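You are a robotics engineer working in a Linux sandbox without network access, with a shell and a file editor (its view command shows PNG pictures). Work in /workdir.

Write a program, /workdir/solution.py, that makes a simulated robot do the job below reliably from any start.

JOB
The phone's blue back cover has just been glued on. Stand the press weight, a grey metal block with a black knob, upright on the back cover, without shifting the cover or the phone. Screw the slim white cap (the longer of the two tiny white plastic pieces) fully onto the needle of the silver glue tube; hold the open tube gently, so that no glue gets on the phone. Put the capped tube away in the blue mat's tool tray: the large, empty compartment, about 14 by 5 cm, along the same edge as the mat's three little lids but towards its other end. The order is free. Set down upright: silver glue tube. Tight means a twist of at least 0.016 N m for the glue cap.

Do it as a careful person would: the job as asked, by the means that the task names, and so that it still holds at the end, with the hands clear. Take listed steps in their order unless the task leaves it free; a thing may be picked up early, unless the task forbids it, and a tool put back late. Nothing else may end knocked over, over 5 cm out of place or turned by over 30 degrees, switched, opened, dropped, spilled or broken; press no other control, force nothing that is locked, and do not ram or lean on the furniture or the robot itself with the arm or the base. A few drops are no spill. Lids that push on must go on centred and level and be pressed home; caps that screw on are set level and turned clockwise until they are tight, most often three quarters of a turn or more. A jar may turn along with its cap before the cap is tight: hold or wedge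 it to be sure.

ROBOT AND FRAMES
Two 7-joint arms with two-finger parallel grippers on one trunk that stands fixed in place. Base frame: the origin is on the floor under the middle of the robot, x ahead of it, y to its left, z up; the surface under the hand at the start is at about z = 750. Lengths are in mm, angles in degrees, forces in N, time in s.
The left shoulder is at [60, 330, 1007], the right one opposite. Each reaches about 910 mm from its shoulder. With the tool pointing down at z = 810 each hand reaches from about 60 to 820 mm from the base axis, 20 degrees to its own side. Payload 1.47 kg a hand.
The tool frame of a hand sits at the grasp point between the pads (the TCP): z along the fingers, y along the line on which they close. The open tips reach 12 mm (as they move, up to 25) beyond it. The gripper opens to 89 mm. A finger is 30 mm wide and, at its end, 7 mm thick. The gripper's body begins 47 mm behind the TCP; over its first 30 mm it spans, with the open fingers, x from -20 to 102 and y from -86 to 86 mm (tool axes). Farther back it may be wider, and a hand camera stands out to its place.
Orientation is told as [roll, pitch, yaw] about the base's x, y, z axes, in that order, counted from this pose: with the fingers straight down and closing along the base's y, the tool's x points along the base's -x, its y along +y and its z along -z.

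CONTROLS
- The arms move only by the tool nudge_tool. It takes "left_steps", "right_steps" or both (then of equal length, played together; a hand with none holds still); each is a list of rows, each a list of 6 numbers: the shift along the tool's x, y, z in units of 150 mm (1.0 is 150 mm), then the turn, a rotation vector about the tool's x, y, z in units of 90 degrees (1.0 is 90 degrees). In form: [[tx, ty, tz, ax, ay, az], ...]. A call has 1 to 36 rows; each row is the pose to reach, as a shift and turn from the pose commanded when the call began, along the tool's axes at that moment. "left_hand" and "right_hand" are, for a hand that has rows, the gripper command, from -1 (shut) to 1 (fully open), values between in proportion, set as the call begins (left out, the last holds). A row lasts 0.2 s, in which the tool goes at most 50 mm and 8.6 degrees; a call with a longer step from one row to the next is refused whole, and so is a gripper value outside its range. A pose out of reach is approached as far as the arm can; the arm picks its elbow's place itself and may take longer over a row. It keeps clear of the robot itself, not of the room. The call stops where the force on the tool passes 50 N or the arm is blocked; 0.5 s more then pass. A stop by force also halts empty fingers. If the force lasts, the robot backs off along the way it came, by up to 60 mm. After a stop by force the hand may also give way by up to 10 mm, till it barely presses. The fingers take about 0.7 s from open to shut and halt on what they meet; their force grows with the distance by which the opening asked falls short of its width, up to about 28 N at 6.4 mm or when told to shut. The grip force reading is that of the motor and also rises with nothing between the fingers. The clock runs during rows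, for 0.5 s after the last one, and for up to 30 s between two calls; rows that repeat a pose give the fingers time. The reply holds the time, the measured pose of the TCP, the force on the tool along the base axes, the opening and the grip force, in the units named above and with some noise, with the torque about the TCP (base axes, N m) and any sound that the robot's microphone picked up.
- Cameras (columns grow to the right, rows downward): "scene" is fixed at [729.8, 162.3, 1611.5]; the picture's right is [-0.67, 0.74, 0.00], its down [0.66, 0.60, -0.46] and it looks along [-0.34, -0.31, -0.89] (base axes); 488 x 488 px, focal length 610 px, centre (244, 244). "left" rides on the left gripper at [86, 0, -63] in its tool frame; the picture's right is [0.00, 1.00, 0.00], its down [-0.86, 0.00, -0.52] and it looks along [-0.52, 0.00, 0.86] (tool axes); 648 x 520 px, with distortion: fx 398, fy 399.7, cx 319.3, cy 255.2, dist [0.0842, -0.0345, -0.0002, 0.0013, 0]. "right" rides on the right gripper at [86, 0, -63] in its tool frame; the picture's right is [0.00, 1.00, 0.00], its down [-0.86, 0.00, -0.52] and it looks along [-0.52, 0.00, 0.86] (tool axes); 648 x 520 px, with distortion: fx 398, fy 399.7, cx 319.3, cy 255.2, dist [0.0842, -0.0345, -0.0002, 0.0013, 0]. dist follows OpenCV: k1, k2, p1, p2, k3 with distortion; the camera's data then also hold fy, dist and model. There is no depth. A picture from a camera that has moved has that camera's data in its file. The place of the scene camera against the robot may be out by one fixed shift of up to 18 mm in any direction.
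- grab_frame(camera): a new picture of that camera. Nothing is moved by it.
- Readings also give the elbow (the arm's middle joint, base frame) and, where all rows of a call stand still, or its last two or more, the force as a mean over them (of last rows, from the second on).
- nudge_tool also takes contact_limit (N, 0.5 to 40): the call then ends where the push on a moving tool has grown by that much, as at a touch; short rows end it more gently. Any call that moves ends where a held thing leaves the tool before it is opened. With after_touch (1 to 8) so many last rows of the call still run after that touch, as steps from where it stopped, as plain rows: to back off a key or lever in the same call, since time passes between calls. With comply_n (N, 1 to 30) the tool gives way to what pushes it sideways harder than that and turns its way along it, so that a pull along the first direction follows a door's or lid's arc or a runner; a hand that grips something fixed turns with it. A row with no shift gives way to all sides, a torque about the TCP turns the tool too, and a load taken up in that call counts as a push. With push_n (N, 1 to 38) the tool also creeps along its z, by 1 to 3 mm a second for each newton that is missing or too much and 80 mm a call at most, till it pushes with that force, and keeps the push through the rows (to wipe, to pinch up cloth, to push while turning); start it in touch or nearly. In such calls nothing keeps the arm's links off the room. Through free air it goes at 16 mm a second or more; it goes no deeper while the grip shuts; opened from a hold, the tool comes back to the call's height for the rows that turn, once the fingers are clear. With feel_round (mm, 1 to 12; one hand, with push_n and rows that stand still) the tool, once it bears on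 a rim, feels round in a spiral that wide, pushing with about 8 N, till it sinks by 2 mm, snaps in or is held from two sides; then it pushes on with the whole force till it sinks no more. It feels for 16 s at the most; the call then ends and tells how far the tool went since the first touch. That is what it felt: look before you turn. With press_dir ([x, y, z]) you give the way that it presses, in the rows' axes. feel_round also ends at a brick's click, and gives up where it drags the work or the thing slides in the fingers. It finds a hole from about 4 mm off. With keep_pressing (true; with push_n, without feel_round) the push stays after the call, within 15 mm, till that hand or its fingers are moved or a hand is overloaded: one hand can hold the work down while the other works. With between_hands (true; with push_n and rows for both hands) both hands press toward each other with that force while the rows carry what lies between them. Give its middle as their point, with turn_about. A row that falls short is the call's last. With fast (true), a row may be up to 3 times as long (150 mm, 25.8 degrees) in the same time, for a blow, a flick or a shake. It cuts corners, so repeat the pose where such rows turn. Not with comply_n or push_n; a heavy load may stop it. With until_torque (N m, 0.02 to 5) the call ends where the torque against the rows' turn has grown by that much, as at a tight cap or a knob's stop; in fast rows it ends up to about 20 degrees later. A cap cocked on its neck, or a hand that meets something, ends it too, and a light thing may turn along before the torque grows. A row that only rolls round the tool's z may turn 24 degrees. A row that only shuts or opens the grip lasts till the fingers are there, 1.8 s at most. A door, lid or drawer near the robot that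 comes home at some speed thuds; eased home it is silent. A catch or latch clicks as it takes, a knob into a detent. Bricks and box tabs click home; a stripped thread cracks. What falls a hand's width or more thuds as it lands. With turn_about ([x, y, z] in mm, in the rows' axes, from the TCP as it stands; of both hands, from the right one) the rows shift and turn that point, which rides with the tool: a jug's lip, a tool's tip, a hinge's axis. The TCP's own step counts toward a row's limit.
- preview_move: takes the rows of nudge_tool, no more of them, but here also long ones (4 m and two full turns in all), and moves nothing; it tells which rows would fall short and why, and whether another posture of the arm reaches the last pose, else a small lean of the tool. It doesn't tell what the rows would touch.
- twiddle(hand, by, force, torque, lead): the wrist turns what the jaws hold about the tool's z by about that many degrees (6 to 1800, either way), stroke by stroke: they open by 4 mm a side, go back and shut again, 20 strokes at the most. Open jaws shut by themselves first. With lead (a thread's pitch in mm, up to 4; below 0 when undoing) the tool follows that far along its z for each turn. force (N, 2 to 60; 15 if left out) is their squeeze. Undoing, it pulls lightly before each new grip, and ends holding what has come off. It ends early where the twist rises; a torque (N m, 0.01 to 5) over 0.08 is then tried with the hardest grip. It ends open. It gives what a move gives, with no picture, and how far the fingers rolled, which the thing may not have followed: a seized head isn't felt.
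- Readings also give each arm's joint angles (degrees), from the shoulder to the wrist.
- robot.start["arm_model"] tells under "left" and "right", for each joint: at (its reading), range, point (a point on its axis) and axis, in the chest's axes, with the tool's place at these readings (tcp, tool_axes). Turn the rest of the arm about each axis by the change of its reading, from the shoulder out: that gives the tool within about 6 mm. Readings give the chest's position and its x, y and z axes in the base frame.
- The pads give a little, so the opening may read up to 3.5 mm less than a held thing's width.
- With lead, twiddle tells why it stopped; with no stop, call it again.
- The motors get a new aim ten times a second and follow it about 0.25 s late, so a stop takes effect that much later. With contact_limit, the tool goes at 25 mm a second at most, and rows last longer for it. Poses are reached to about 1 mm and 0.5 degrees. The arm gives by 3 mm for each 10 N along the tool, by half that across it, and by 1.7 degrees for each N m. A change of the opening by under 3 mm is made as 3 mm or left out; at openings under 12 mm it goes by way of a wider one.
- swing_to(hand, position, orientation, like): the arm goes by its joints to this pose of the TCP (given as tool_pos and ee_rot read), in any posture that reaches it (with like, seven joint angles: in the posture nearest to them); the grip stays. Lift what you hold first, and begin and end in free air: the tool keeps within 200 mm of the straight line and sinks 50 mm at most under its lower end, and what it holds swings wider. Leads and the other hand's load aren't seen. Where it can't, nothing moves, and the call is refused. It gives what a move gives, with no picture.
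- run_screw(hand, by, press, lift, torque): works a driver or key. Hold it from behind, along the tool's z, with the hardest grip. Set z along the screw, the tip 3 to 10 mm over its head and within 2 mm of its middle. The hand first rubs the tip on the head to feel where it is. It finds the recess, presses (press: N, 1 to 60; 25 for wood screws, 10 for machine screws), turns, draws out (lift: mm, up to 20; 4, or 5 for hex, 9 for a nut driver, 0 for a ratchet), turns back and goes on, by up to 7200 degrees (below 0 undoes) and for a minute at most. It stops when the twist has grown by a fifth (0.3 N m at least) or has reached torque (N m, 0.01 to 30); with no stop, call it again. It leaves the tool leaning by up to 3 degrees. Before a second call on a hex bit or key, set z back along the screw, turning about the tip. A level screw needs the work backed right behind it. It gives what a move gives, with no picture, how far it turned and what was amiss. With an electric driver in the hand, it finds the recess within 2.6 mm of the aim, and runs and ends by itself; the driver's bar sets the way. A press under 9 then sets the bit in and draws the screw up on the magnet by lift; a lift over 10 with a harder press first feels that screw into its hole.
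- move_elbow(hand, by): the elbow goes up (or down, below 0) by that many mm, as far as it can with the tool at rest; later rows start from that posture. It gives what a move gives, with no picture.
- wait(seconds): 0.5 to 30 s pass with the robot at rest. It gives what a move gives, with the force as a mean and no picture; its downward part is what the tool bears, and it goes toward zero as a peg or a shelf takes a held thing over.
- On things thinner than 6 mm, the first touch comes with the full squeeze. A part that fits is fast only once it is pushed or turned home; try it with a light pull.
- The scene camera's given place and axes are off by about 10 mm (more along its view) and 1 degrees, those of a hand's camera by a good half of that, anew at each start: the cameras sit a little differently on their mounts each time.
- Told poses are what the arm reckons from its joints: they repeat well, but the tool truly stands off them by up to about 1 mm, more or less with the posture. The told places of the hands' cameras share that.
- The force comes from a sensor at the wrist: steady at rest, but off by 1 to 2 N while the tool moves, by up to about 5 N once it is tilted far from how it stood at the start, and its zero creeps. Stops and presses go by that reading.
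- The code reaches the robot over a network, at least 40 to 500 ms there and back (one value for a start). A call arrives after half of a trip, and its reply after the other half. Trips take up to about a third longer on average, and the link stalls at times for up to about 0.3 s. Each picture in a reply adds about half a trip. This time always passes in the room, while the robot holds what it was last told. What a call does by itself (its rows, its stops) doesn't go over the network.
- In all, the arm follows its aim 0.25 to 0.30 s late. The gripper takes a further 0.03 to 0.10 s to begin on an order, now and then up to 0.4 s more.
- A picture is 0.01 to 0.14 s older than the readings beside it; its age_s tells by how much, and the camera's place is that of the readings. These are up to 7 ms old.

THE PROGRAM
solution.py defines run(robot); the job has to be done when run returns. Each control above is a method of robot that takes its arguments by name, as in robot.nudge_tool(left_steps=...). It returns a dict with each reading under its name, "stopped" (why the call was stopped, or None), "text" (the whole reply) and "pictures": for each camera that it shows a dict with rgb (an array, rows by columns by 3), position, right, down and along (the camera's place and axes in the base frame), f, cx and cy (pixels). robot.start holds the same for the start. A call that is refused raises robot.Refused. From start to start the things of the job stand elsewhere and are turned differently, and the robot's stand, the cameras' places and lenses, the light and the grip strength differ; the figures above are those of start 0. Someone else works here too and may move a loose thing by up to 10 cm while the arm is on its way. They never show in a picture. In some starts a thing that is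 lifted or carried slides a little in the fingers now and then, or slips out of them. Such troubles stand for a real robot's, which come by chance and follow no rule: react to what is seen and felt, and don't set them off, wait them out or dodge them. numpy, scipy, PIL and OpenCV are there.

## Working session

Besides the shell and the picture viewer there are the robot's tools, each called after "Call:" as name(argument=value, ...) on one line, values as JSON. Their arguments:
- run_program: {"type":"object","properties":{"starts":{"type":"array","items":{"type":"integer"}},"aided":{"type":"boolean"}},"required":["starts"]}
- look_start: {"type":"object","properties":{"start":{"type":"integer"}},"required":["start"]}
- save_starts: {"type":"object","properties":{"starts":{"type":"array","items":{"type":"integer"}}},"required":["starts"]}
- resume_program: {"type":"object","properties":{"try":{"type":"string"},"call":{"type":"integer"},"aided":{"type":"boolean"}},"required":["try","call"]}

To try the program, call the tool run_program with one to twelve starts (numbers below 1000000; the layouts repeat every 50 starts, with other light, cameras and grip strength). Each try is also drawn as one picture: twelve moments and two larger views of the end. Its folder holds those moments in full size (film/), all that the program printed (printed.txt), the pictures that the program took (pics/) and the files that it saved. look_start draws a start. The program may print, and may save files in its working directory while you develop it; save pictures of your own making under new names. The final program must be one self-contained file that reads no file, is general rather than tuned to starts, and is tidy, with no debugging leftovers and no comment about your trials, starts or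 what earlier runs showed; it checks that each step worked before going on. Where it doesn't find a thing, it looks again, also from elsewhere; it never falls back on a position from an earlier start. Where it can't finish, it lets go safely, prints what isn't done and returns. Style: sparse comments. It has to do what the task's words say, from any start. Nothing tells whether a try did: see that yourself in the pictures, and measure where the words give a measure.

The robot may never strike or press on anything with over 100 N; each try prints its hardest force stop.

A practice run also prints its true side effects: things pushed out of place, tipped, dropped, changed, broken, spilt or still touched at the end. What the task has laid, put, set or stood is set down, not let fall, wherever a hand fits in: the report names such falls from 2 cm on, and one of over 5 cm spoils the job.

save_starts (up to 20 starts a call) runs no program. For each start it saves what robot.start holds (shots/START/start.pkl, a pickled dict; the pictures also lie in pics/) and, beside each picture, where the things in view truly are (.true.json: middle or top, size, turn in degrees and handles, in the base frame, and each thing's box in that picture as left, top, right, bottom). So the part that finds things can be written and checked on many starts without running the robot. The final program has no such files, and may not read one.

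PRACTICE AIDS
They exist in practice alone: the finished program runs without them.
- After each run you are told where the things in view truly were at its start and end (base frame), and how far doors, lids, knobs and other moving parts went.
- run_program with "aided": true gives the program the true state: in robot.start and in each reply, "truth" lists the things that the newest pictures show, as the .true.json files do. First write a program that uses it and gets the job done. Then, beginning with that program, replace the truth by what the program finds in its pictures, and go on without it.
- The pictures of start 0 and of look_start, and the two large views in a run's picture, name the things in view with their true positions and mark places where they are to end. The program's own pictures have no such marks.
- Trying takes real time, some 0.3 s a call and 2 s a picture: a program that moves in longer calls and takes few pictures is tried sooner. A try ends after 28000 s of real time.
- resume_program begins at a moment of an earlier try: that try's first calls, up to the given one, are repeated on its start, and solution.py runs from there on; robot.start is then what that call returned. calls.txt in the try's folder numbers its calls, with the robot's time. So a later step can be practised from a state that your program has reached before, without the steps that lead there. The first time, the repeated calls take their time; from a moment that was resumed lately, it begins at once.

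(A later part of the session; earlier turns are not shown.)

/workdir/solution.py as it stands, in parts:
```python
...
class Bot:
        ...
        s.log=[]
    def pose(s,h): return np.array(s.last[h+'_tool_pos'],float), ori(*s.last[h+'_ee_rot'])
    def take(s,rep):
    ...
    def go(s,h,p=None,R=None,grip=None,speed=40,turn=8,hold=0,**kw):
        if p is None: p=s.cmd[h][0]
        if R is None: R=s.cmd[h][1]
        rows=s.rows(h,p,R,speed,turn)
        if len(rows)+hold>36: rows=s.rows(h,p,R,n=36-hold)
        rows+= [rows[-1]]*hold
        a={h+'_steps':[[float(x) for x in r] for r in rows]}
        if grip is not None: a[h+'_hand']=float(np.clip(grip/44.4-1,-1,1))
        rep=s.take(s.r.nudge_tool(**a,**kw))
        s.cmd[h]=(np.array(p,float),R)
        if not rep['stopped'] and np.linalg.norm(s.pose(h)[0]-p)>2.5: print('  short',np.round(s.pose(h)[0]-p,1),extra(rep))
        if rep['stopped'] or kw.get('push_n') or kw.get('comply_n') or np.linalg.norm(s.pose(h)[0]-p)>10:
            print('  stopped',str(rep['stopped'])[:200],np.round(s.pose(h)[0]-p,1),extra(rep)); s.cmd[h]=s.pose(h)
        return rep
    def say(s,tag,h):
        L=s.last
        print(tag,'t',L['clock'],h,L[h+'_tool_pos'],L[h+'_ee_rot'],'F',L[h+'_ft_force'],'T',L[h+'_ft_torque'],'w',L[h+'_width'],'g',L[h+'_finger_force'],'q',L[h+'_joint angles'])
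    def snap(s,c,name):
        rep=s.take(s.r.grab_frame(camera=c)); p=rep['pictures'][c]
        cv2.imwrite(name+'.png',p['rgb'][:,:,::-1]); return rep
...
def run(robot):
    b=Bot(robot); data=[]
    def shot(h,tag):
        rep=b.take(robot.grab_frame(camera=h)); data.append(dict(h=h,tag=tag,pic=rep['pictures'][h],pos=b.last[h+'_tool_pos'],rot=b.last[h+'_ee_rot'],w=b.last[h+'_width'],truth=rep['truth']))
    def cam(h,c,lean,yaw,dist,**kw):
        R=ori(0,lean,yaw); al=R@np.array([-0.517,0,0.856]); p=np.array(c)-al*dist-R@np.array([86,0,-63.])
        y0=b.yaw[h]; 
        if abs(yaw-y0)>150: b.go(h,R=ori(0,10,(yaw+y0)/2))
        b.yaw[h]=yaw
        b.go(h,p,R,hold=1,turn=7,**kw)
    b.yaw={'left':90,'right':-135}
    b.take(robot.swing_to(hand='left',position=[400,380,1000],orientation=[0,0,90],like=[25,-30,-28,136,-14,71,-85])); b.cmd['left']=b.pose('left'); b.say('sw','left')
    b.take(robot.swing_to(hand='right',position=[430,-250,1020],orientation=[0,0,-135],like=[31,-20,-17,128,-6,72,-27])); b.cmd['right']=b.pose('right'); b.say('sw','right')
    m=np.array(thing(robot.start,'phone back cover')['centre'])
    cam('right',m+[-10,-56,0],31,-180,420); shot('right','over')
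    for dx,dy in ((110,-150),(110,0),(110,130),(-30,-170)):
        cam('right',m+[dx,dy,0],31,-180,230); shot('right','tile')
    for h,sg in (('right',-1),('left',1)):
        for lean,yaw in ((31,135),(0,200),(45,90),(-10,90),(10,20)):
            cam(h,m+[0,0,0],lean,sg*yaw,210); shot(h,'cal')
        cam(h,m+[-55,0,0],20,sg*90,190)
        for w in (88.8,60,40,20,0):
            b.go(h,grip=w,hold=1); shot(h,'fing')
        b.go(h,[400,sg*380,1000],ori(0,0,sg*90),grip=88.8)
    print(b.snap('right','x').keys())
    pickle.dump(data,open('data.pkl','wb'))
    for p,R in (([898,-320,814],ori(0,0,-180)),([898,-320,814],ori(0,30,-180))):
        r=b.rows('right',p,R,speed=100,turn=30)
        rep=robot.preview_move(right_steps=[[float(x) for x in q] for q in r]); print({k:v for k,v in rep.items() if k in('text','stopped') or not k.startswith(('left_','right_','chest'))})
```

View /workdir/pics/m.png

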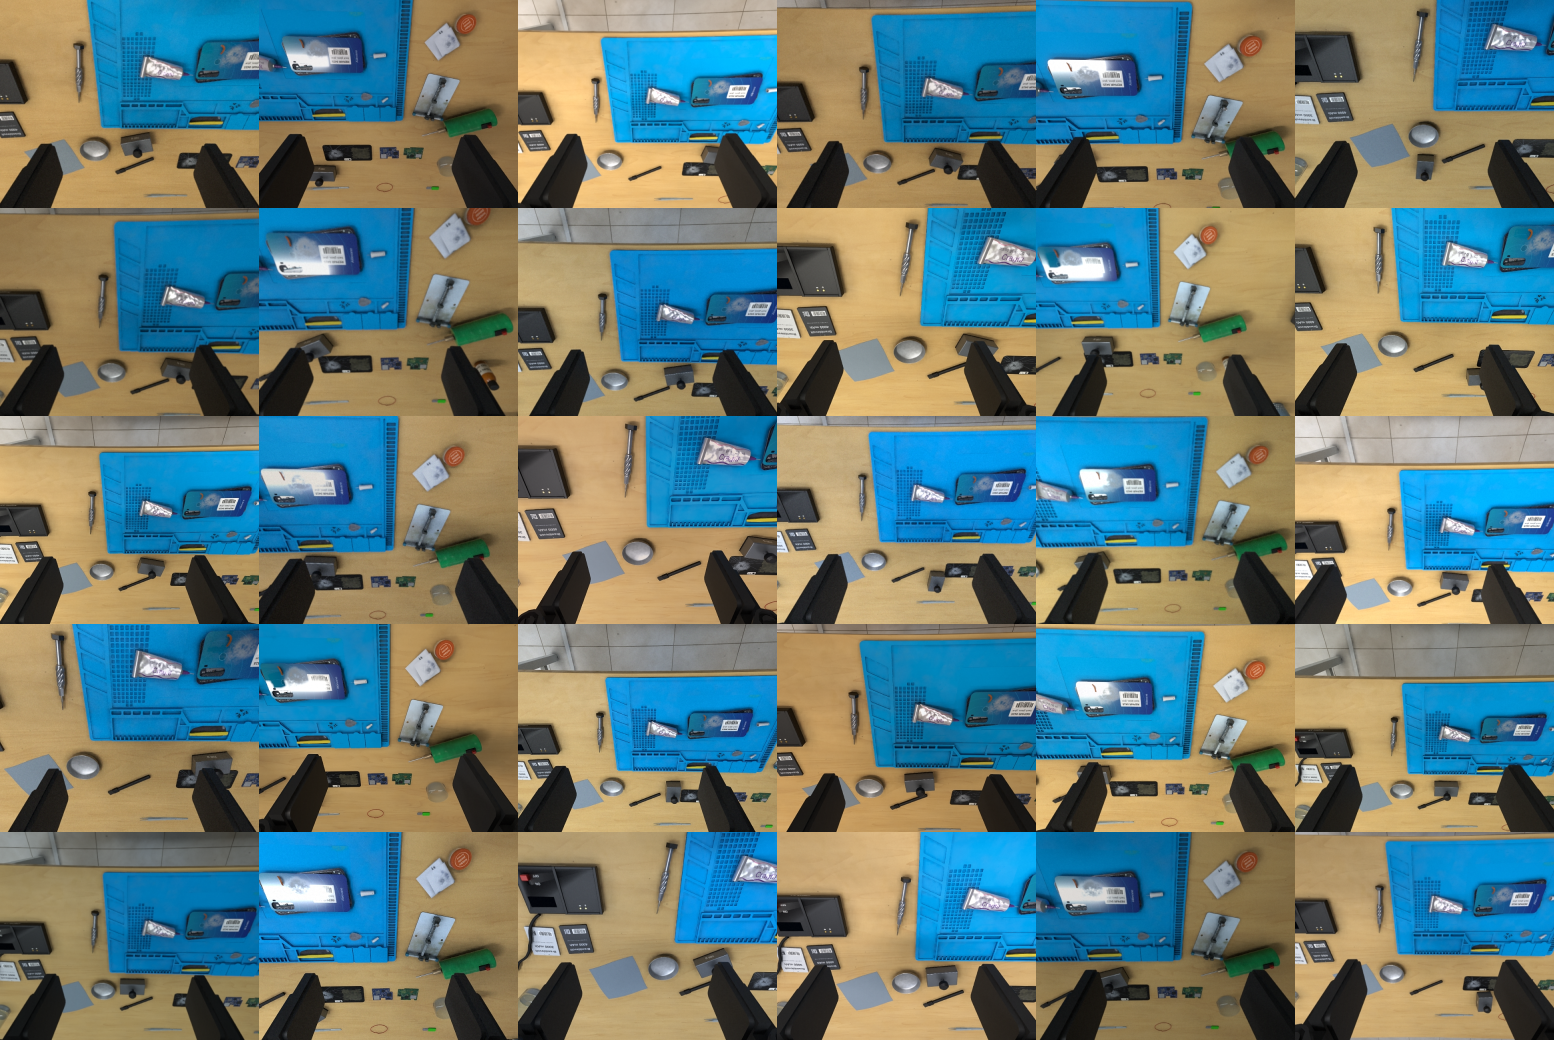

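```bash
cd /workdir; python3 - <<'EOF'
import sys,json,glob
H={}
for f in glob.glob('shots/*/pics/*.true.json'):
    d=json.load(open(f)); d=d if isinstance(d,list) else d.get('things',d)
    for t in d:
        if 'foot_top_z' in t: H.setdefault(t['name'],[]).append((t['foot_top_z'][1],t['centre'][0],t['centre'][1]))
import numpy as np
print({k:(int(max(a[0] for a in v)),int(np.median([a[1] for a in v])),int(np.median([a[2] for a in v]))) for k,v in H.items()})
EOF
mkdir -p src; cat > src/a_core.py <<'EOF'
"""Caps the glue tube, stands it in the mat's tool tray and stands the press weight on the phone's back cover."""
from collections import namedtuple

import cv2
import numpy as np
from scipy.ndimage import map_coordinates
from scipy.optimize import least_squares
from scipy.spatial.transform import Rotation

TABLE_Z, MAT_Z, COVER_Z = 750.0, 753.0, 763.0
UP = np.array([0.0, 0.0, 1.0])
OPEN = 88.8
FINGER_TIP, FINGER_HALF_WIDTH = 24.0, 15.0
CAMERA_PLACE = np.array([86.0, 0.0, -63.3])
CAMERA_AXES = np.array([[0, 1, 0], [-0.856, 0, -0.517], [-0.517, 0, 0.856]]).T

Spot = namedtuple("Spot", "place angle score")


class Trouble(Exception):
    """A step did not work out."""


def direction(angle):
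    return np.array([np.cos(np.radians(angle)), np.sin(np.radians(angle)), 0.0])


def bearing(vector):
    return np.degrees(np.arctan2(vector[1], vector[0]))


def wrap(angle, period=360.0):
    return (angle + period / 2) % period - period / 2


def at_height(point, z):
    return np.array([point[0], point[1], z], float)


def gap(a, b):
    return float(np.hypot(a[0] - b[0], a[1] - b[1]))


def tool_axes(roll, pitch, yaw):
    return Rotation.from_euler("xyz", [roll, pitch, yaw], degrees=True).as_matrix() @ np.diag([-1.0, 1.0, -1.0])


def attitude(heading, lean):
    """Tool axes with the camera towards `heading` and the fingers leaning that way by `lean`."""
    return tool_axes(0, lean, heading - 180)


def ease(count):
    return (1 - np.cos(np.pi * np.arange(1, count + 1) / count)) / 2


class View:
    """A picture with the pose and lens of its camera."""

    def __init__(self, picture, origin=None, axes=None):
        self.rgb = np.asarray(picture["rgb"])
        self.origin = np.array(picture["position"], float) if origin is None else origin
        self.axes = np.array([picture[k] for k in ("right", "down", "along")]).T if axes is None else axes
        self.focal = np.array([picture["f"], picture.get("fy", picture["f"])])
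        self.centre = np.array([picture["cx"], picture["cy"]])
        self.dist = picture.get("dist", [0.0] * 5)
        self.maps = {}

    def project(self, points):
        local = (points - self.origin) @ self.axes
        x, y = np.moveaxis(local[..., :2] / np.maximum(local[..., 2:], 1.0), -1, 0)
        k1, k2, p1, p2, k3 = self.dist
        r2 = np.minimum(x * x + y * y, 1.5)
        scale = 1 + r2 * (k1 + r2 * (k2 + r2 * k3))
        bent = [x * scale + 2 * p1 * x * y + p2 * (r2 + 2 * x * x), y * scale + p1 * (r2 + 2 * y * y) + 2 * p2 * x * y]
        return np.stack(bent, -1) * self.focal + self.centre


# Outline of a fully open finger in the tool frame: tip, back, pad's end, pad's far edge.
FINGER_EDGES = np.array([[[15.2, 47.0, 9.8], [15.2, 50.1, 9.8]], [[15.2, 51.5, 7.8], [15.2, 51.5, -6.2]],
                         [[-11, 44.3, 10.5], [10, 44.3, 10.5]], [[-14.7, 44.3, 6.5], [-14.7, 44.3, -19.5]]])


def fit_mount(picture):
    """The hand camera's true place and axes in the tool frame, from how the open fingers appear."""
    def mount(error):
        return CAMERA_PLACE + error[:3], CAMERA_AXES @ Rotation.from_rotvec(error[3:], degrees=True).as_matrix()

    nominal = View(picture, CAMERA_PLACE, CAMERA_AXES)
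    edges = np.concatenate([FINGER_EDGES, FINGER_EDGES * [1, -1, 1]])
    points = np.linspace(edges[:, 0], edges[:, 1], 10, axis=1).reshape(-1, 3)
    ends = nominal.project(edges)
    normals = (ends[:, 1] - ends[:, 0])[:, ::-1] * [1, -1]
    inside = nominal.project(np.array([[0, 47, -8.0]] * 4 + [[0, -47, -8.0]] * 4))
    normals *= (np.sign(((ends[:, 0] - inside) * normals).sum(1)) / np.linalg.norm(normals, axis=1))[:, None]
    normals = np.repeat(normals, 10, axis=0)
    light = cv2.GaussianBlur(nominal.rgb.max(2).astype(np.float32), (0, 0), 0.7)

    def sample(pixels, order):
        return map_coordinates(light, [pixels[..., 1], pixels[..., 0]], order=order, mode="nearest", prefilter=False)

    shifts = np.stack(np.meshgrid(*[np.arange(-21, 22, 1.5)] * 3), -1).reshape(-1, 3)
    pixels = nominal.project(points - shifts[:, None])
    contrast = np.log((sample(pixels + 3.5 * normals, 0) + 15) / (sample(pixels - 3.5 * normals, 0) + 15))
    error = np.r_[shifts[contrast.clip(-0.3, 0.5).mean(1).argmax()], 0, 0, 0]
    for reach in (6, 3):
        steps = np.arange(-reach, reach, 0.1)
        pixels = View(picture, *mount(error)).project(points)
        slope = np.gradient(sample(pixels[:, None] + normals[:, None] * steps[:, None], 3), axis=1)
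        seen, clear = pixels + normals * steps[slope.argmax(1)][:, None], slope.max(1) > 0.5

        def misfit(trial):
            off = ((View(picture, *mount(trial)).project(points) - seen) * normals).sum(1)
            return np.r_[off * clear / 0.5, trial[3:] / 0.3]

        fit = least_squares(misfit, error, loss="cauchy")
        error = fit.x
    return mount(error) if (clear & (abs(fit.fun[:-3]) < 2)).mean() > 0.55 else None


class Hand:
    """One arm, moved by place, heading and lean from its measured pose."""

    def __init__(self, robot, side, readings):
        self.robot, self.side, self.readings = robot, side, readings
        self.sign = 1 if side == "left" else -1
        self.shoulder = np.array([60.0, 330.0 * self.sign, 1007.0])
        self.mount = None

    def reading(self, name):
        return np.array(self.readings[f"{self.side}_{name}"], float)

    place = property(lambda self: self.reading("tool_pos"))
    axes = property(lambda self: tool_axes(*self.reading("ee_rot")))
    width = property(lambda self: float(self.reading("width")))
    squeeze = property(lambda self: float(self.reading("finger_force")))

    @property
    def heading(self):
        return self.unwrap(bearing(self.axes[:, 1]) + 90, self.place)

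    @property
    def lean(self):
        return np.degrees(np.arctan2(self.axes[:, 2] @ direction(self.heading), -self.axes[2, 2]))

    def outward(self, place):
        return bearing(place - self.shoulder)

    def unwrap(self, heading, place):
        """The same heading, counted from the middle of the wrist's range."""
        return self.outward(place) + wrap(heading - self.outward(place))

    def call(self, control, **arguments):
        reply = getattr(self.robot, control)(**arguments)
        self.readings.update(reply)
        return reply

    def send(self, rows, grip=None, **options):
        """Plays rows; returns why they were stopped, or None."""
        options[f"{self.side}_steps"] = [[float(value) for value in row] for row in rows]
        if grip is not None:
            options[f"{self.side}_hand"] = float(np.clip(2 * grip / OPEN - 1, -1, 1))
        reply = self.call("nudge_tool", **options)
        if "out of reach" in reply["text"]:
            self.call("swing_to", hand=self.side, position=(self.place + 5 * UP).tolist(),
                      orientation=self.reading("ee_rot").tolist(), like=self.reading("joint angles").tolist())
            raise Trouble(f"a pose is out of the {self.side} arm's reach")
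        return reply["stopped"]

    def rows(self, poses):
        place, axes = self.place, self.axes
        return [np.r_[axes.T @ (p - place) / 150, Rotation.from_matrix(axes.T @ a).as_rotvec(degrees=True) / 90]
                for p, a in poses]

    def follow(self, poses, grip=None, **options):
        for first in range(0, len(poses), 23):
            stopped = self.send(self.rows(poses[first:first + 23]), grip, **options)
            if stopped:
                return stopped
        return None

    def path(self, place, heading=None, lean=None, step=40.0):
        start = np.r_[self.place, self.heading, self.lean]
        end = np.r_[place, start[3] if heading is None else self.unwrap(heading, place), start[4] if lean is None else lean]
        change = end - start
        count = int(1.6 * max(np.linalg.norm(change[:3]) / step, np.linalg.norm(change[3:]) / 7.5)) + 1
        return [(pose[:3], attitude(*pose[3:])) for pose in start + change * ease(count)[:, None]]

    def move(self, place, heading=None, lean=None, grip=None, step=40.0):
        stopped = self.follow(self.path(place, heading, lean, step), grip)
        if stopped:
            raise Trouble(f"the {self.side} hand was stopped: {stopped}")

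    def feel(self, place, limit, step=4.0):
        """Goes straight to a place; returns True if it touched something on the way."""
        start, axes = self.place, self.axes
        count = int(np.linalg.norm(place - start) / step) + 1
        stopped = self.follow([(p, axes) for p in np.linspace(start, place, count + 1)[1:]], contact_limit=limit)
        if stopped and "left the tool" in stopped:
            raise Trouble(f"the {self.side} hand lost what it held")
        return bool(stopped)

    def roll(self, angle, step=23.0, hold=0, **options):
        """Turns about the tool's z: clockwise, seen from above, for a positive angle."""
        turns = np.linspace(0, angle, int(abs(angle) / step) + 2)[1:].tolist() + [angle] * hold
        return self.send([[0, 0, 0, 0, 0, turn / 90] for turn in turns], **options)

    def grip(self, width):
        self.send([[0.0] * 6] * 2, width)

    def look(self):
        picture = self.robot.grab_frame(camera=self.side)["pictures"][self.side]
        return View(picture, self.place + self.axes @ self.mount[0], self.axes @ self.mount[1])

    def look_at(self, point, heading, lean, distance, grip=OPEN):
        place = point - attitude(heading, lean) @ (CAMERA_PLACE + distance * CAMERA_AXES[:, 2])
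        self.move(place, heading, lean, grip)
        return self.look()

    def park(self):
        posture = [25, -30, -28, 136, -14, 71, -85]
        self.call("swing_to", hand=self.side, position=[400.0, 380.0 * self.sign, 1000.0],
                  orientation=[0.0, 0.0, 90.0 * self.sign], like=posture)

    def calibrate(self):
        for shift in (0, 80, 160):
            self.move(self.place - [0, shift * self.sign, 0], grip=OPEN)
            self.mount = fit_mount(self.robot.grab_frame(camera=self.side)["pictures"][self.side])
            if self.mount:
                return
        raise Trouble(f"the {self.side} camera does not show the fingers clearly")
EOF
cat > src/c_job.py <<'EOF'


# Places on the mat, from its middle: along its length towards the tray's end, and across towards the tray's edge.
TRAY = (106.0, 112.0)
WORK_SPOTS = [(145.0, -20.0), (145.0, 10.0), (145.0, 35.0), (145.0, -50.0)]

TUBE_LENGTH, TUBE_RADIUS, NOZZLE_AT = 106.0, 13.2, 37.0
CAP_LENGTH, CAP_RADIUS = 26.0, 4.3
CAP_SEAT = 86.0
KNOB_Z = 46.0


def fingers_below(lean):
    """How far the fingers' lowest corner lies under the TCP."""
    return FINGER_TIP * np.cos(np.radians(lean)) + FINGER_HALF_WIDTH * abs(np.sin(np.radians(lean)))


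class Job:
    def __init__(self, robot):
        self.robot = robot
        readings = dict(robot.start)
        self.left, self.right = Hand(robot, "left", readings), Hand(robot, "right", readings)

    def scene(self):
        return View(self.robot.grab_frame(camera="scene")["pictures"]["scene"])

    def on_mat(self, along, across):
        return self.mat.place + along * direction(self.mat.angle) + across * direction(self.mat.angle + 90)

    def survey(self):
        for hand in (self.left, self.right):
            hand.park()
        for hand in (self.left, self.right):
            hand.calibrate()
        scene = self.scene()
        mat = find(scene, "mat", None)
        self.weight = find(scene, "weight", None)
        view = self.right.look_at(mat.place - [25, 0, 0], 0, 31, 430)
        self.mat = find(view, "mat", None)
        self.cover, self.tube, self.cap = (find(view, name, None) for name in ("cover", "tube", "cap"))

    def stand_tube(self):
        hand = self.right
        for _ in range(3):
            tube = self.tube = find(hand.look_at(self.tube.place, self.tube.angle, 20, 190), "tube", self.tube.place)
            along = direction(tube.angle)
            grasp = tube.place + 25 * along + 17 * UP
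            hand.move(grasp + 40 * UP, tube.angle, -25, grip=46)
            if gap(find(hand.look(), "nozzle", tube.place + NOZZLE_AT * along).place, tube.place + NOZZLE_AT * along) > 5:
                continue
            hand.feel(grasp, 3)
            if gap(find(hand.look(), "nozzle", tube.place + NOZZLE_AT * along).place, tube.place + NOZZLE_AT * along) < 5:
                break
            hand.move(grasp + 50 * UP)
        hand.grip(30.5)
        hand.feel(grasp - 40 * along, 3)
        note("dragged", hand)
        hand.grip(37)
        hand.grip(28.8)
        note("squeezed", hand)
        tail = hand.place - (14.7 + TUBE_LENGTH / 2) * along - 17 * UP
        held = hand.axes.T @ (tail - hand.place)
        spot = min((self.on_mat(*s) for s in WORK_SPOTS), key=lambda p: abs(p[0] - 490))
        start, heading = hand.heading, hand.unwrap(self.mat.angle + 180, spot)
        poses = [(hand.place + lift * UP, hand.axes) for lift in (2, 6)]
        for tilt in 90 * ease(20):
            share = 1 - np.cos(np.radians(tilt))
            axes = attitude(start + share * (heading - start), tilt - 25)
            poses.append((at_height(tail + share * (spot - tail), MAT_Z + 6 + TUBE_RADIUS * (1 - share)) - axes @ held, axes))
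        note("erect " + str(hand.follow(poses)), hand)
        note("touch %s" % hand.feel(hand.place - 16 * UP, 1.0, 1.2), hand)
        hand.grip(55)
        hand.move(hand.place - 80 * direction(heading) + 14 * UP, heading, 75, step=20)
        self.stand = locate_upright([hand.look()], "nozzle", spot)

    def fetch_cap(self):
        hand = self.left
        for _ in range(3):
            cap = self.cap = find(hand.look_at(self.cap.place, self.cap.angle, 31, 170), "cap", self.cap.place)
            grasp = at_height(cap.place - 13 * direction(cap.angle), MAT_Z + fingers_below(45))
            hand.move(grasp + 25 * UP, cap.angle, 45, grip=22)
            cap = self.cap = find(hand.look(), "cap", cap.place)
            if gap(cap.place - 13 * direction(cap.angle), grasp) > 5:
                continue
            grasp = at_height(cap.place - 13 * direction(cap.angle), grasp[2])
            hand.move(grasp + 4 * UP, cap.angle, step=8)
            note("mat %s" % hand.feel(grasp - 2.5 * UP, 1.0, 0.8), hand)
            hand.move(hand.place + 0.8 * UP)
            if gap(find(hand.look(), "cap", cap.place).place, cap.place) < 4:
                break
            hand.move(grasp + 40 * UP)
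        hand.grip(0)
        self.mouth = hand.axes.T @ (at_height(cap.place, hand.place[2] - fingers_below(45) - 0.6 + CAP_RADIUS)
                                    + CAP_LENGTH / 2 * direction(cap.angle) - hand.place)
        hand.move(hand.place + 35 * UP, step=15)
        note("cap lifted", hand)

    def fit_cap(self):
        hand = self.left
        heading = self.mat.angle - 90
        tip = at_height(self.stand, MAT_Z + TUBE_LENGTH)
        hover = tip - attitude(heading, -45) @ self.mouth
        hand.move(at_height(hand.place, 900), lean=10)
        hand.move(hover + 40 * UP + [0, 60, 0], heading, -45)
        hand.move(hover + 12 * UP)
        for _ in range(3):
            views = [hand.look(), self.right.look()]
            self.stand = locate_upright(views, "nozzle", self.stand)
            mouth = locate_upright(views, "held cap", hand.place + hand.axes @ self.mouth)
            off = at_height(self.stand - mouth, 0)
            note("off %s model %s" % (off.round(1), (hand.place + hand.axes @ self.mouth - mouth).round(1)), hand)
            hand.move(hand.place + off)
            if np.linalg.norm(off) < 1.0:
                break
        top = hand.place
        hand.feel(top - 27 * UP, 1.0, 3)
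        note("seat %s" % hand.feel(top - 38 * UP, 1.2, 0.8), hand)
        self.right.look()
        hand.grip(26)
        note("released", hand)
        hand.move(hand.place + 25 * direction(heading) + 45 * UP, step=15)
        hand.move(at_height(hand.place + [0, 150, 0], 980), lean=0)
        hand.move(np.array([400.0, 380.0, 1000.0]), -90, 0, grip=OPEN)
        self.stand = locate_upright([self.right.look()], "capped", self.stand)
        self.right.move(at_height(self.right.place, 980), lean=30, grip=OPEN)

    def place_weight(self):
        cover = self.cover = find(self.right.look_at(self.cover.place, 0, 31, 270), "cover", self.cover.place)
        hand = min((self.left, self.right), key=lambda h: gap(h.shoulder, self.weight.place))
        if hand is self.left:
            self.right.move(np.array([400.0, -380.0, 1000.0]), 90, 0)
        for _ in range(3):
            heading = hand.outward(self.weight.place)
            lean = float(np.clip(30 + (gap(hand.shoulder, self.weight.place) - 770) / 4, 30, 60))
            offset = attitude(heading, lean) @ [0, 0, 15]
            hand.move(at_height(self.weight.place, TABLE_Z + KNOB_Z + 85) - offset, heading, lean, grip=OPEN)
            seen = find(hand.look(), "weight", self.weight.place)
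            grasp = at_height(seen.place, TABLE_Z + KNOB_Z) - offset
            hand.move(grasp + 35 * UP, grip=50)
            self.weight = find(hand.look(), "weight", seen.place)
            if gap(self.weight.place, seen.place) > 6:
                continue
            grasp = at_height(self.weight.place, TABLE_Z + KNOB_Z) - offset
            hand.feel(grasp, 4)
            if gap(find(hand.look(), "knob", seen.place).place, seen.place) < 6:
                break
            hand.move(grasp + 50 * UP)
        hand.grip(0)
        note("knob", hand)
        hand.move(grasp + 35 * UP, step=10)
        note("lifted", hand)
        end = heading + wrap(cover.angle - self.weight.angle, 180)
        over = at_height(cover.place, COVER_Z + KNOB_Z + 12) - attitude(end, lean) @ [0, 0, 15]
        side = direction(cover.angle + 90)
        side = side * np.sign(side @ (self.weight.place - cover.place))
        hand.move(at_height(over + 110 * side, hand.place[2]), end, step=30)
        hand.move(over, step=20)
        note("over", hand)
        hand.move(over - 7 * UP)
        note("down %s" % hand.feel(over - 20 * UP, 2.5, 0.8), hand)
        hand.grip(50)
        hand.move(hand.place + 70 * UP, step=15)
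        find(hand.look(), "weight on cover", cover.place)
        hand.move(at_height(hand.place, 980), lean=0)
        if hand is self.left:
            hand.move(np.array([400.0, 380.0, 1000.0]), -90, 0, grip=OPEN)

    def tighten(self):
        hand = self.right
        top = MAT_Z + CAP_SEAT + CAP_LENGTH
        first = hand.outward(self.stand) + 150
        hand.move(at_height(self.stand, 980), first - 90, 0, grip=OPEN)
        hand.move(at_height(self.stand, top + 45), step=25)
        views = [hand.look()]
        hand.roll(-90)
        views.append(hand.look())
        self.stand = locate_upright(views, "capped", self.stand)
        hand.move(at_height(self.stand, top + 32), lean=0, grip=24)
        hand.feel(at_height(self.stand, top + 8), 1.0)
        locate_upright([hand.look()], "capped", self.stand)
        turned = 0
        for stroke in range(4):
            hand.grip(0)
            before = hand.heading
            stopped = hand.roll(300, 12, push_n=6, until_torque=0.03)
            turned += before - hand.heading
            note("stroke %d %s" % (turned, stopped), hand)
            if stopped:
                hand.roll(12, 4, hold=4, push_n=6)
                note("check", hand)
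                break
            hand.grip(22)
            hand.move(at_height(hand.place, top + 7))
            hand.roll(hand.heading - first)

    def stow(self):
        hand = self.right
        hand.move(hand.place + 22 * UP, step=8)
        note("tube lifted", hand)
        tail = find(hand.look(), "tail", hand.place)
        tray = self.on_mat(*TRAY)
        turn = wrap(self.mat.angle - tail.angle, 180)
        heading = min((hand.heading + turn + k for k in (-180, 0, 180)), key=lambda h: abs(h - hand.outward(tray)))
        hand.move(at_height(tray, hand.place[2]), heading, step=25)
        hand.look()
        hand.move(hand.place - 15 * UP, step=8)
        note("tray %s" % hand.feel(hand.place - 16 * UP, 1.0, 0.8), hand)
        hand.grip(30)
        hand.move(hand.place + 50 * UP, step=12)
        locate_upright([hand.look()], "capped", tray)
        hand.move(hand.place + 60 * UP, grip=OPEN)
        hand.look_at(self.mat.place - [25, 0, 0], 0, 31, 430)
        hand.move(np.array([400.0, -380.0, 1000.0]), 90, 0)


def run(robot):
    job = Job(robot)
    for step in (job.survey, job.stand_tube, job.fetch_cap, job.fit_cap, job.place_weight, job.tighten, job.stow):
        step()
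EOF
cat > dev/harness.py <<'EOF'


import pickle
DEV=dict(truth={},views=[],calls=[],log=open('log.txt','w'))
NAMES={'mat':'silicone repair mat','weight':'press weight','knob':'press weight','weight on cover':'press weight','cover':'phone back cover','tube':'glue tube','nozzle':'glue tube','tail':'glue tube','cap':'glue cap','held cap':'glue cap','capped':'glue cap'}
class Spy:
    def __init__(s,r): s.r=r; s.start=r.start; s.Refused=r.Refused; s.keep(r.start)
    def keep(s,rep):
        for t in rep.get('truth',[]): DEV['truth'][t['name']]=t
        return rep
    def __getattr__(s,n):
        return lambda **k: s.keep(getattr(s.r,n)(**k))
_init=View.__init__
def brief(n):
    t=DEV['truth'].get(n); return '%s y%d t%d'%([int(v) for v in t['centre']],t['yaw'],t['tilt']) if t else '-'
_look=Hand.look
def look(self):
    v=_look(self); v.meta=dict(side=self.side,place=self.place,axes=self.axes,width=self.width,truth={k:dict(DEV['truth'][k]) for k in set(NAMES.values()) if k in DEV['truth']}); DEV['views'].append(v); return v
Hand.look=look
_scene=Job.scene
def scene(self):
    v=_scene(self); v.meta=dict(side='scene',truth={k:dict(DEV['truth'][k]) for k in set(NAMES.values()) if k in DEV['truth']}); DEV['views'].append(v); return v
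Job.scene=scene
def note(tag,hand):
    if tag.split()[0] in ('dragged','erect','touch','cap','seat','released','stroke','check','tray','over','down'): hand.look()
    print('%.0f'%hand.readings['clock'],tag[:70],hand.side[0],hand.place.round(1),'h%.0f l%.0f'%(hand.heading,hand.lean),'w',hand.width,'g',hand.squeeze,'F',hand.reading('ft_force'),'Tz',hand.reading('ft_torque')[2],'|',*( (brief('press weight'),brief('phone back cover')) if tag.split()[0] in('knob','lifted','over','down') else (brief('glue tube'),brief('glue cap'))),file=DEV['log'],flush=True)
def find(view,name,near):
    DEV['calls'].append((name,[DEV['views'].index(view)],near)); t=DEV['truth'][NAMES[name]]; c=np.array(t['centre']); a=t['yaw']
    if name in('tube','nozzle'): a-=90
    if name=='nozzle': c=c+NOZZLE_AT*direction(a)
    if name=='cap': a+=90
    if name=='mat': c[2]=MAT_Z
    return Spot(c,a,1)
def locate_upright(views,name,near):
    DEV['calls'].append(('up '+name,[DEV['views'].index(v) for v in views],near)); return at_height(DEV['truth'][NAMES[name]]['centre'],near[2])
_run=run
def run(robot):
    try: _run(Spy(robot))
    finally: pickle.dump(dict(views=[{k:x for k,x in v.__dict__.items() if k!='maps'} for v in DEV['views']],calls=DEV['calls']),open('data.pkl','wb'))
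EOF
cat src/a_core.py src/c_job.py dev/harness.py > solution.py; python3 -c "import solution"; rm -f log.txt
```

```text
{'press weight': (802, 736, -88), 'phone back cover': (763, 484, 25), 'glue tube': (780, 501, -112), 'glue cap': (762, 483, 139), 'dispensing tip': (760, 593, 151), 'paste jar lid': (774, 423, 300), 'opened phone': (762, 484, 25), 'metal opening pick': (757, 585, 105), 'solder paste jar': (771, 423, 300), 'precision screwdriver': (765, 520, -297), 'silicone repair mat': (758, 510, -31), 'plastic pry card': (754, 634, -47), 'yellow spudger': (761, 590, -22), 'circuit board holder': (771, 589, 275), 'battery charger': (766, 558, -497), 'steel parts dish': (765, 735, -285), 'spare battery': (755, 700, -495)}
```

Call:
run_program(starts=[0], aided=true)

```text
start 0: the program ran to its end; ended at 164 s after 115 calls; force stops 0; side effects: none; picture: runs/024_start0/film.png
truly, at the start (base frame, mm): press weight middle [718.0, -95.0, 776.0], turned 63.0 degrees; phone back cover middle [484.0, 25.0, 762.0], turned -90.0 degrees; glue tube middle [501.0, -112.0, 766.0], turned 171.0 degrees; mat tool tray top [622.0, -137.0, 753.0], turned -90.0 degrees; glue cap middle [483.0, 139.0, 757.0], turned -175.0 degrees; paste jar lid middle [423.0, 300.0, 769.0], turned -90.0 degrees; stained wipe middle [458.0, 271.0, 754.0], its own corners [[463.0, 239.0, 750.0], [457.0, 232.0, 751.0], [450.0, 239.0, 752.0], [450.0, 248.0, 753.0]], 31% lying open; solder paste jar middle [423.0, 300.0, 760.0], turned -90.0 degrees; holder thumb screw middle [546.0, 282.0, 772.0], turned to 0.0 degrees (shut 0.0, open 360.0); opened phone middle [484.0, 25.0, 757.0], turned -83.0 degrees; screwdriver swivel cap middle [455.0, -286.0, 759.0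], turned to 0.0 degrees (shut 0.0, open 360.0); dispensing tip middle [593.0, 151.0, 756.0], turned -144.0 degrees; holder backstop middle [546.0, 282.0, 760.0], slid to 0.0 (shut 0.0, open 20.0); metal opening pick middle [585.0, 105.0, 755.0], turned -90.0 degrees; sensor ribbon middle [462.0, -18.0, 762.0]; precision screwdriver middle [520.0, -297.0, 757.0], turned 81.0 degrees
truly, at the end (base frame, mm): press weight middle [483.0, 24.0, 788.0], turned 90.0 degrees; phone back cover middle [484.0, 25.0, 762.0], turned -90.0 degrees; glue tube middle [621.0, -137.0, 806.0], turned -90.0 degrees; mat tool tray top [623.0, -137.0, 753.0], turned -90.0 degrees; paste jar lid middle [423.0, 300.0, 769.0], turned -90.0 degrees; solder paste jar middle [423.0, 300.0, 760.0], turned -90.0 degrees; screwdriver swivel cap middle [455.0, -286.0, 759.0], turned to 0.0 degrees (shut 0.0, open 360.0); stained wipe middle [458.0, 271.0, 754.0], its own corners [[463.0, 239.0, 750.0], [457.0, 232.0, 751.0], [450.0, 239.0, 752.0], [450.0, 248.0, 753.0]], 31% lying open; precision screwdriver middle [520.0, -297.0, 757.0], turned 81.0 degrees; battery charger middle [533.0, -497.0, 758.0], turned -90.0 degrees; charger switch middle [506.0, -549.0, 769.0], slid to 0.0 (shut 0.0, open 10.0); circuit board holder middle [589.0, 275.0, 760.0], turned -102.0 degrees; glue cap middle [621.0, -137.0, 850.0], turned 0.0 degrees; spare battery middle [650.0, -495.0, 752.0], turned -87.0 degrees; dispensing tip middle [593.0, 151.0, 756.0], turned -144.0 degrees; left mat lid middle [635.0, 158.0, 759.0], turned to -0.0 degrees (shut 0.0, open 150.0)
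truly, parts that move: holder thumb screw turns from 0 (shut) to 360 (open) degrees: 0 at the start, 0 to 0 on the way, 0 at the end; screwdriver swivel cap turns from 0 (shut) to 360 (open) degrees: 0 at the start, 0 to 0 on the way, 0 at the end; holder backstop slides from 0 (shut) to 20 (open) mm: 0 at the start, 0 to 0 on the way, 0 at the end; stripper switch slides from 0 (shut) to 8 (open) mm: 0 at the start, 0 to 0 on the way, 0 at the end; sprung holder jaw slides from 0 (shut) to 24 (open) mm: -0 at the start, -0 to -0 on the way, -0 at the end; charger switch slides from 0 (shut) to 10 (open) mm: 0 at the start, 0 to 0 on the way, 0 at the end; temperature dial turns from 0 (shut) to 240 (open) degrees: 0 at the start, 0 to 0 on the way, 0 at the end; right mat lid turns from 0 (shut) to 150 (open) degrees: -0 at the start, -0 to -0 on the way, -0 at the end
```

```bash
cd /workdir; cat runs/024_start0/log.txt; cat runs/024_start0/printed.txt
```

```text
25 dragged r [ 500.7 -111.7  783.4] h81 l-25 w 31.2 g 0.9 F [ 0.1 -0.5  0.2] Tz -0.01 | [498, -128, 766] y170 t90 [483, 139, 757] y-175 t92
28 squeezed r [ 500.7 -111.6  783.4] h81 l-25 w 30.8 g 5.6 F [ 0.  -0.1 -0.1] Tz -0.01 | [498, -128, 766] y170 t90 [483, 139, 757] y-175 t92
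33 erect None r [ 490.8 -193.3  826.9] h90 l65 w 30.8 g 5.3 F [-0.5 -0.1 -0.2] Tz -0.07 | [492, -177, 810] y180 t0 [483, 139, 757] y-175 t92
34 touch True r [ 490.9 -193.1  822.6] h90 l65 w 30.8 g 5.9 F [-0.5 -0.2  0.5] Tz -0.07 | [492, -177, 806] y180 t0 [483, 139, 757] y-175 t92
46 mat True l [481.3 151.8 781.2] h-85 l45 w 21.6 g 0.1 F [-0.2  0.2  0.6] Tz -0.02 | [491, -177, 806] y180 t0 [483, 139, 757] y-175 t92
50 cap lifted l [481.  151.7 816.7] h-85 l45 w 8.0 g 28.1 F [-0.1  0.1  0.2] Tz -0.05 | [491, -177, 806] y180 t0 [482, 139, 792] y-175 t92
59 off [-1. -1.  0.] model [-1.4 -0.6  0. ] l [ 466.8 -176.   896.3] h-180 l-45 w 8.0 g 27.8 F [ 0.  -0.3  0.2] Tz 0.02 | [491, -177, 806] y180 t0 [492, -176, 884] y90 t2
60 off [1. 0. 0.] model [-0.2 -0.3  0. ] l [ 466.  -176.7  896.7] h-180 l-45 w 8.0 g 27.8 F [-0.1  0.2  0.2] Tz -0.04 | [491, -177, 806] y180 t0 [490, -177, 884] y90 t2
61 off [0. 0. 0.] model [-0.7  0.1  0. ] l [ 466.5 -176.3  896.6] h-180 l-45 w 8.0 g 27.9 F [ 0.  -0.1  0.3] Tz -0.01 | [491, -177, 806] y180 t0 [491, -177, 884] y90 t2
67 seat True l [ 466.2 -176.8  865.7] h-180 l-45 w 8.0 g 27.6 F [-0.2  0.   1.5] Tz -0.04 | [490, -177, 806] y179 t1 [491, -177, 853] y90 t2
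68 released l [ 466.2 -176.8  865.7] h-180 l-45 w 26.4 g 0.1 F [-0.1 -0.1  0.3] Tz -0.01 | [488, -177, 806] y179 t0 [488, -177, 852] y90 t0
94 knob r [711.2 -97.2 808.7] h20 l30 w 22.4 g 28.3 F [0.  0.4 0.2] Tz 0.01 | [718, -95, 776] y63 t0 [484, 25, 762] y-90 t1
96 lifted r [710.5 -98.7 843.4] h20 l30 w 22.4 g 28.3 F [ 0.1 -0.1 -7. ] Tz 0.01 | [718, -97, 811] y63 t0 [484, 25, 762] y-90 t1
100 over r [479.8  19.1 833.6] h47 l30 w 22.4 g 27.3 F [-0.2 -0.2 -7.3] Tz 0.0 | [485, 24, 800] y90 t1 [484, 25, 762] y-90 t1
104 down True r [477.9  19.8 822.4] h47 l30 w 22.4 g 27.9 F [ 0.1 -0.5 -7.1] Tz 0.03 | [483, 24, 789] y90 t0 [484, 25, 762] y-90 t1
126 stroke 300 None r [ 487.8 -177.4  870.1] h-130 l0 w 8.4 g 28.5 F [-1.1 -0.6  5.2] Tz 0.0 | [489, -176, 806] y177 t0 [489, -176, 851] y149 t1
138 stroke 539 stopped in row 23 (right hand): the torque grew by the amou r [ 488.6 -177.1  866.7] h-70 l-0 w 8.8 g 27.5 F [-0.4  0.4  0.3] Tz -0.01 | [489, -174, 806] y178 t0 [489, -175, 850] y-90 t0
141 check r [ 489.1 -176.9  866.3] h-82 l-0 w 8.8 g 27.8 F [-1.5  0.2  5.8] Tz 0.01 | [490, -173, 806] y169 t2 [490, -174, 850] y-101 t1
142 tube lifted r [ 488.7 -177.6  886.2] h-82 l-0 w 8.8 g 27.7 F [-0.2 -0.2 -0.4] Tz 0.0 | [489, -174, 825] y169 t1 [489, -175, 870] y-101 t1
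151 tray True r [ 622.2 -137.2  866.6] h19 l-0 w 8.8 g 27.3 F [-0.3  0.   0.5] Tz 0.0 | [621, -137, 806] y-90 t1 [622, -137, 850] y0 t1
```

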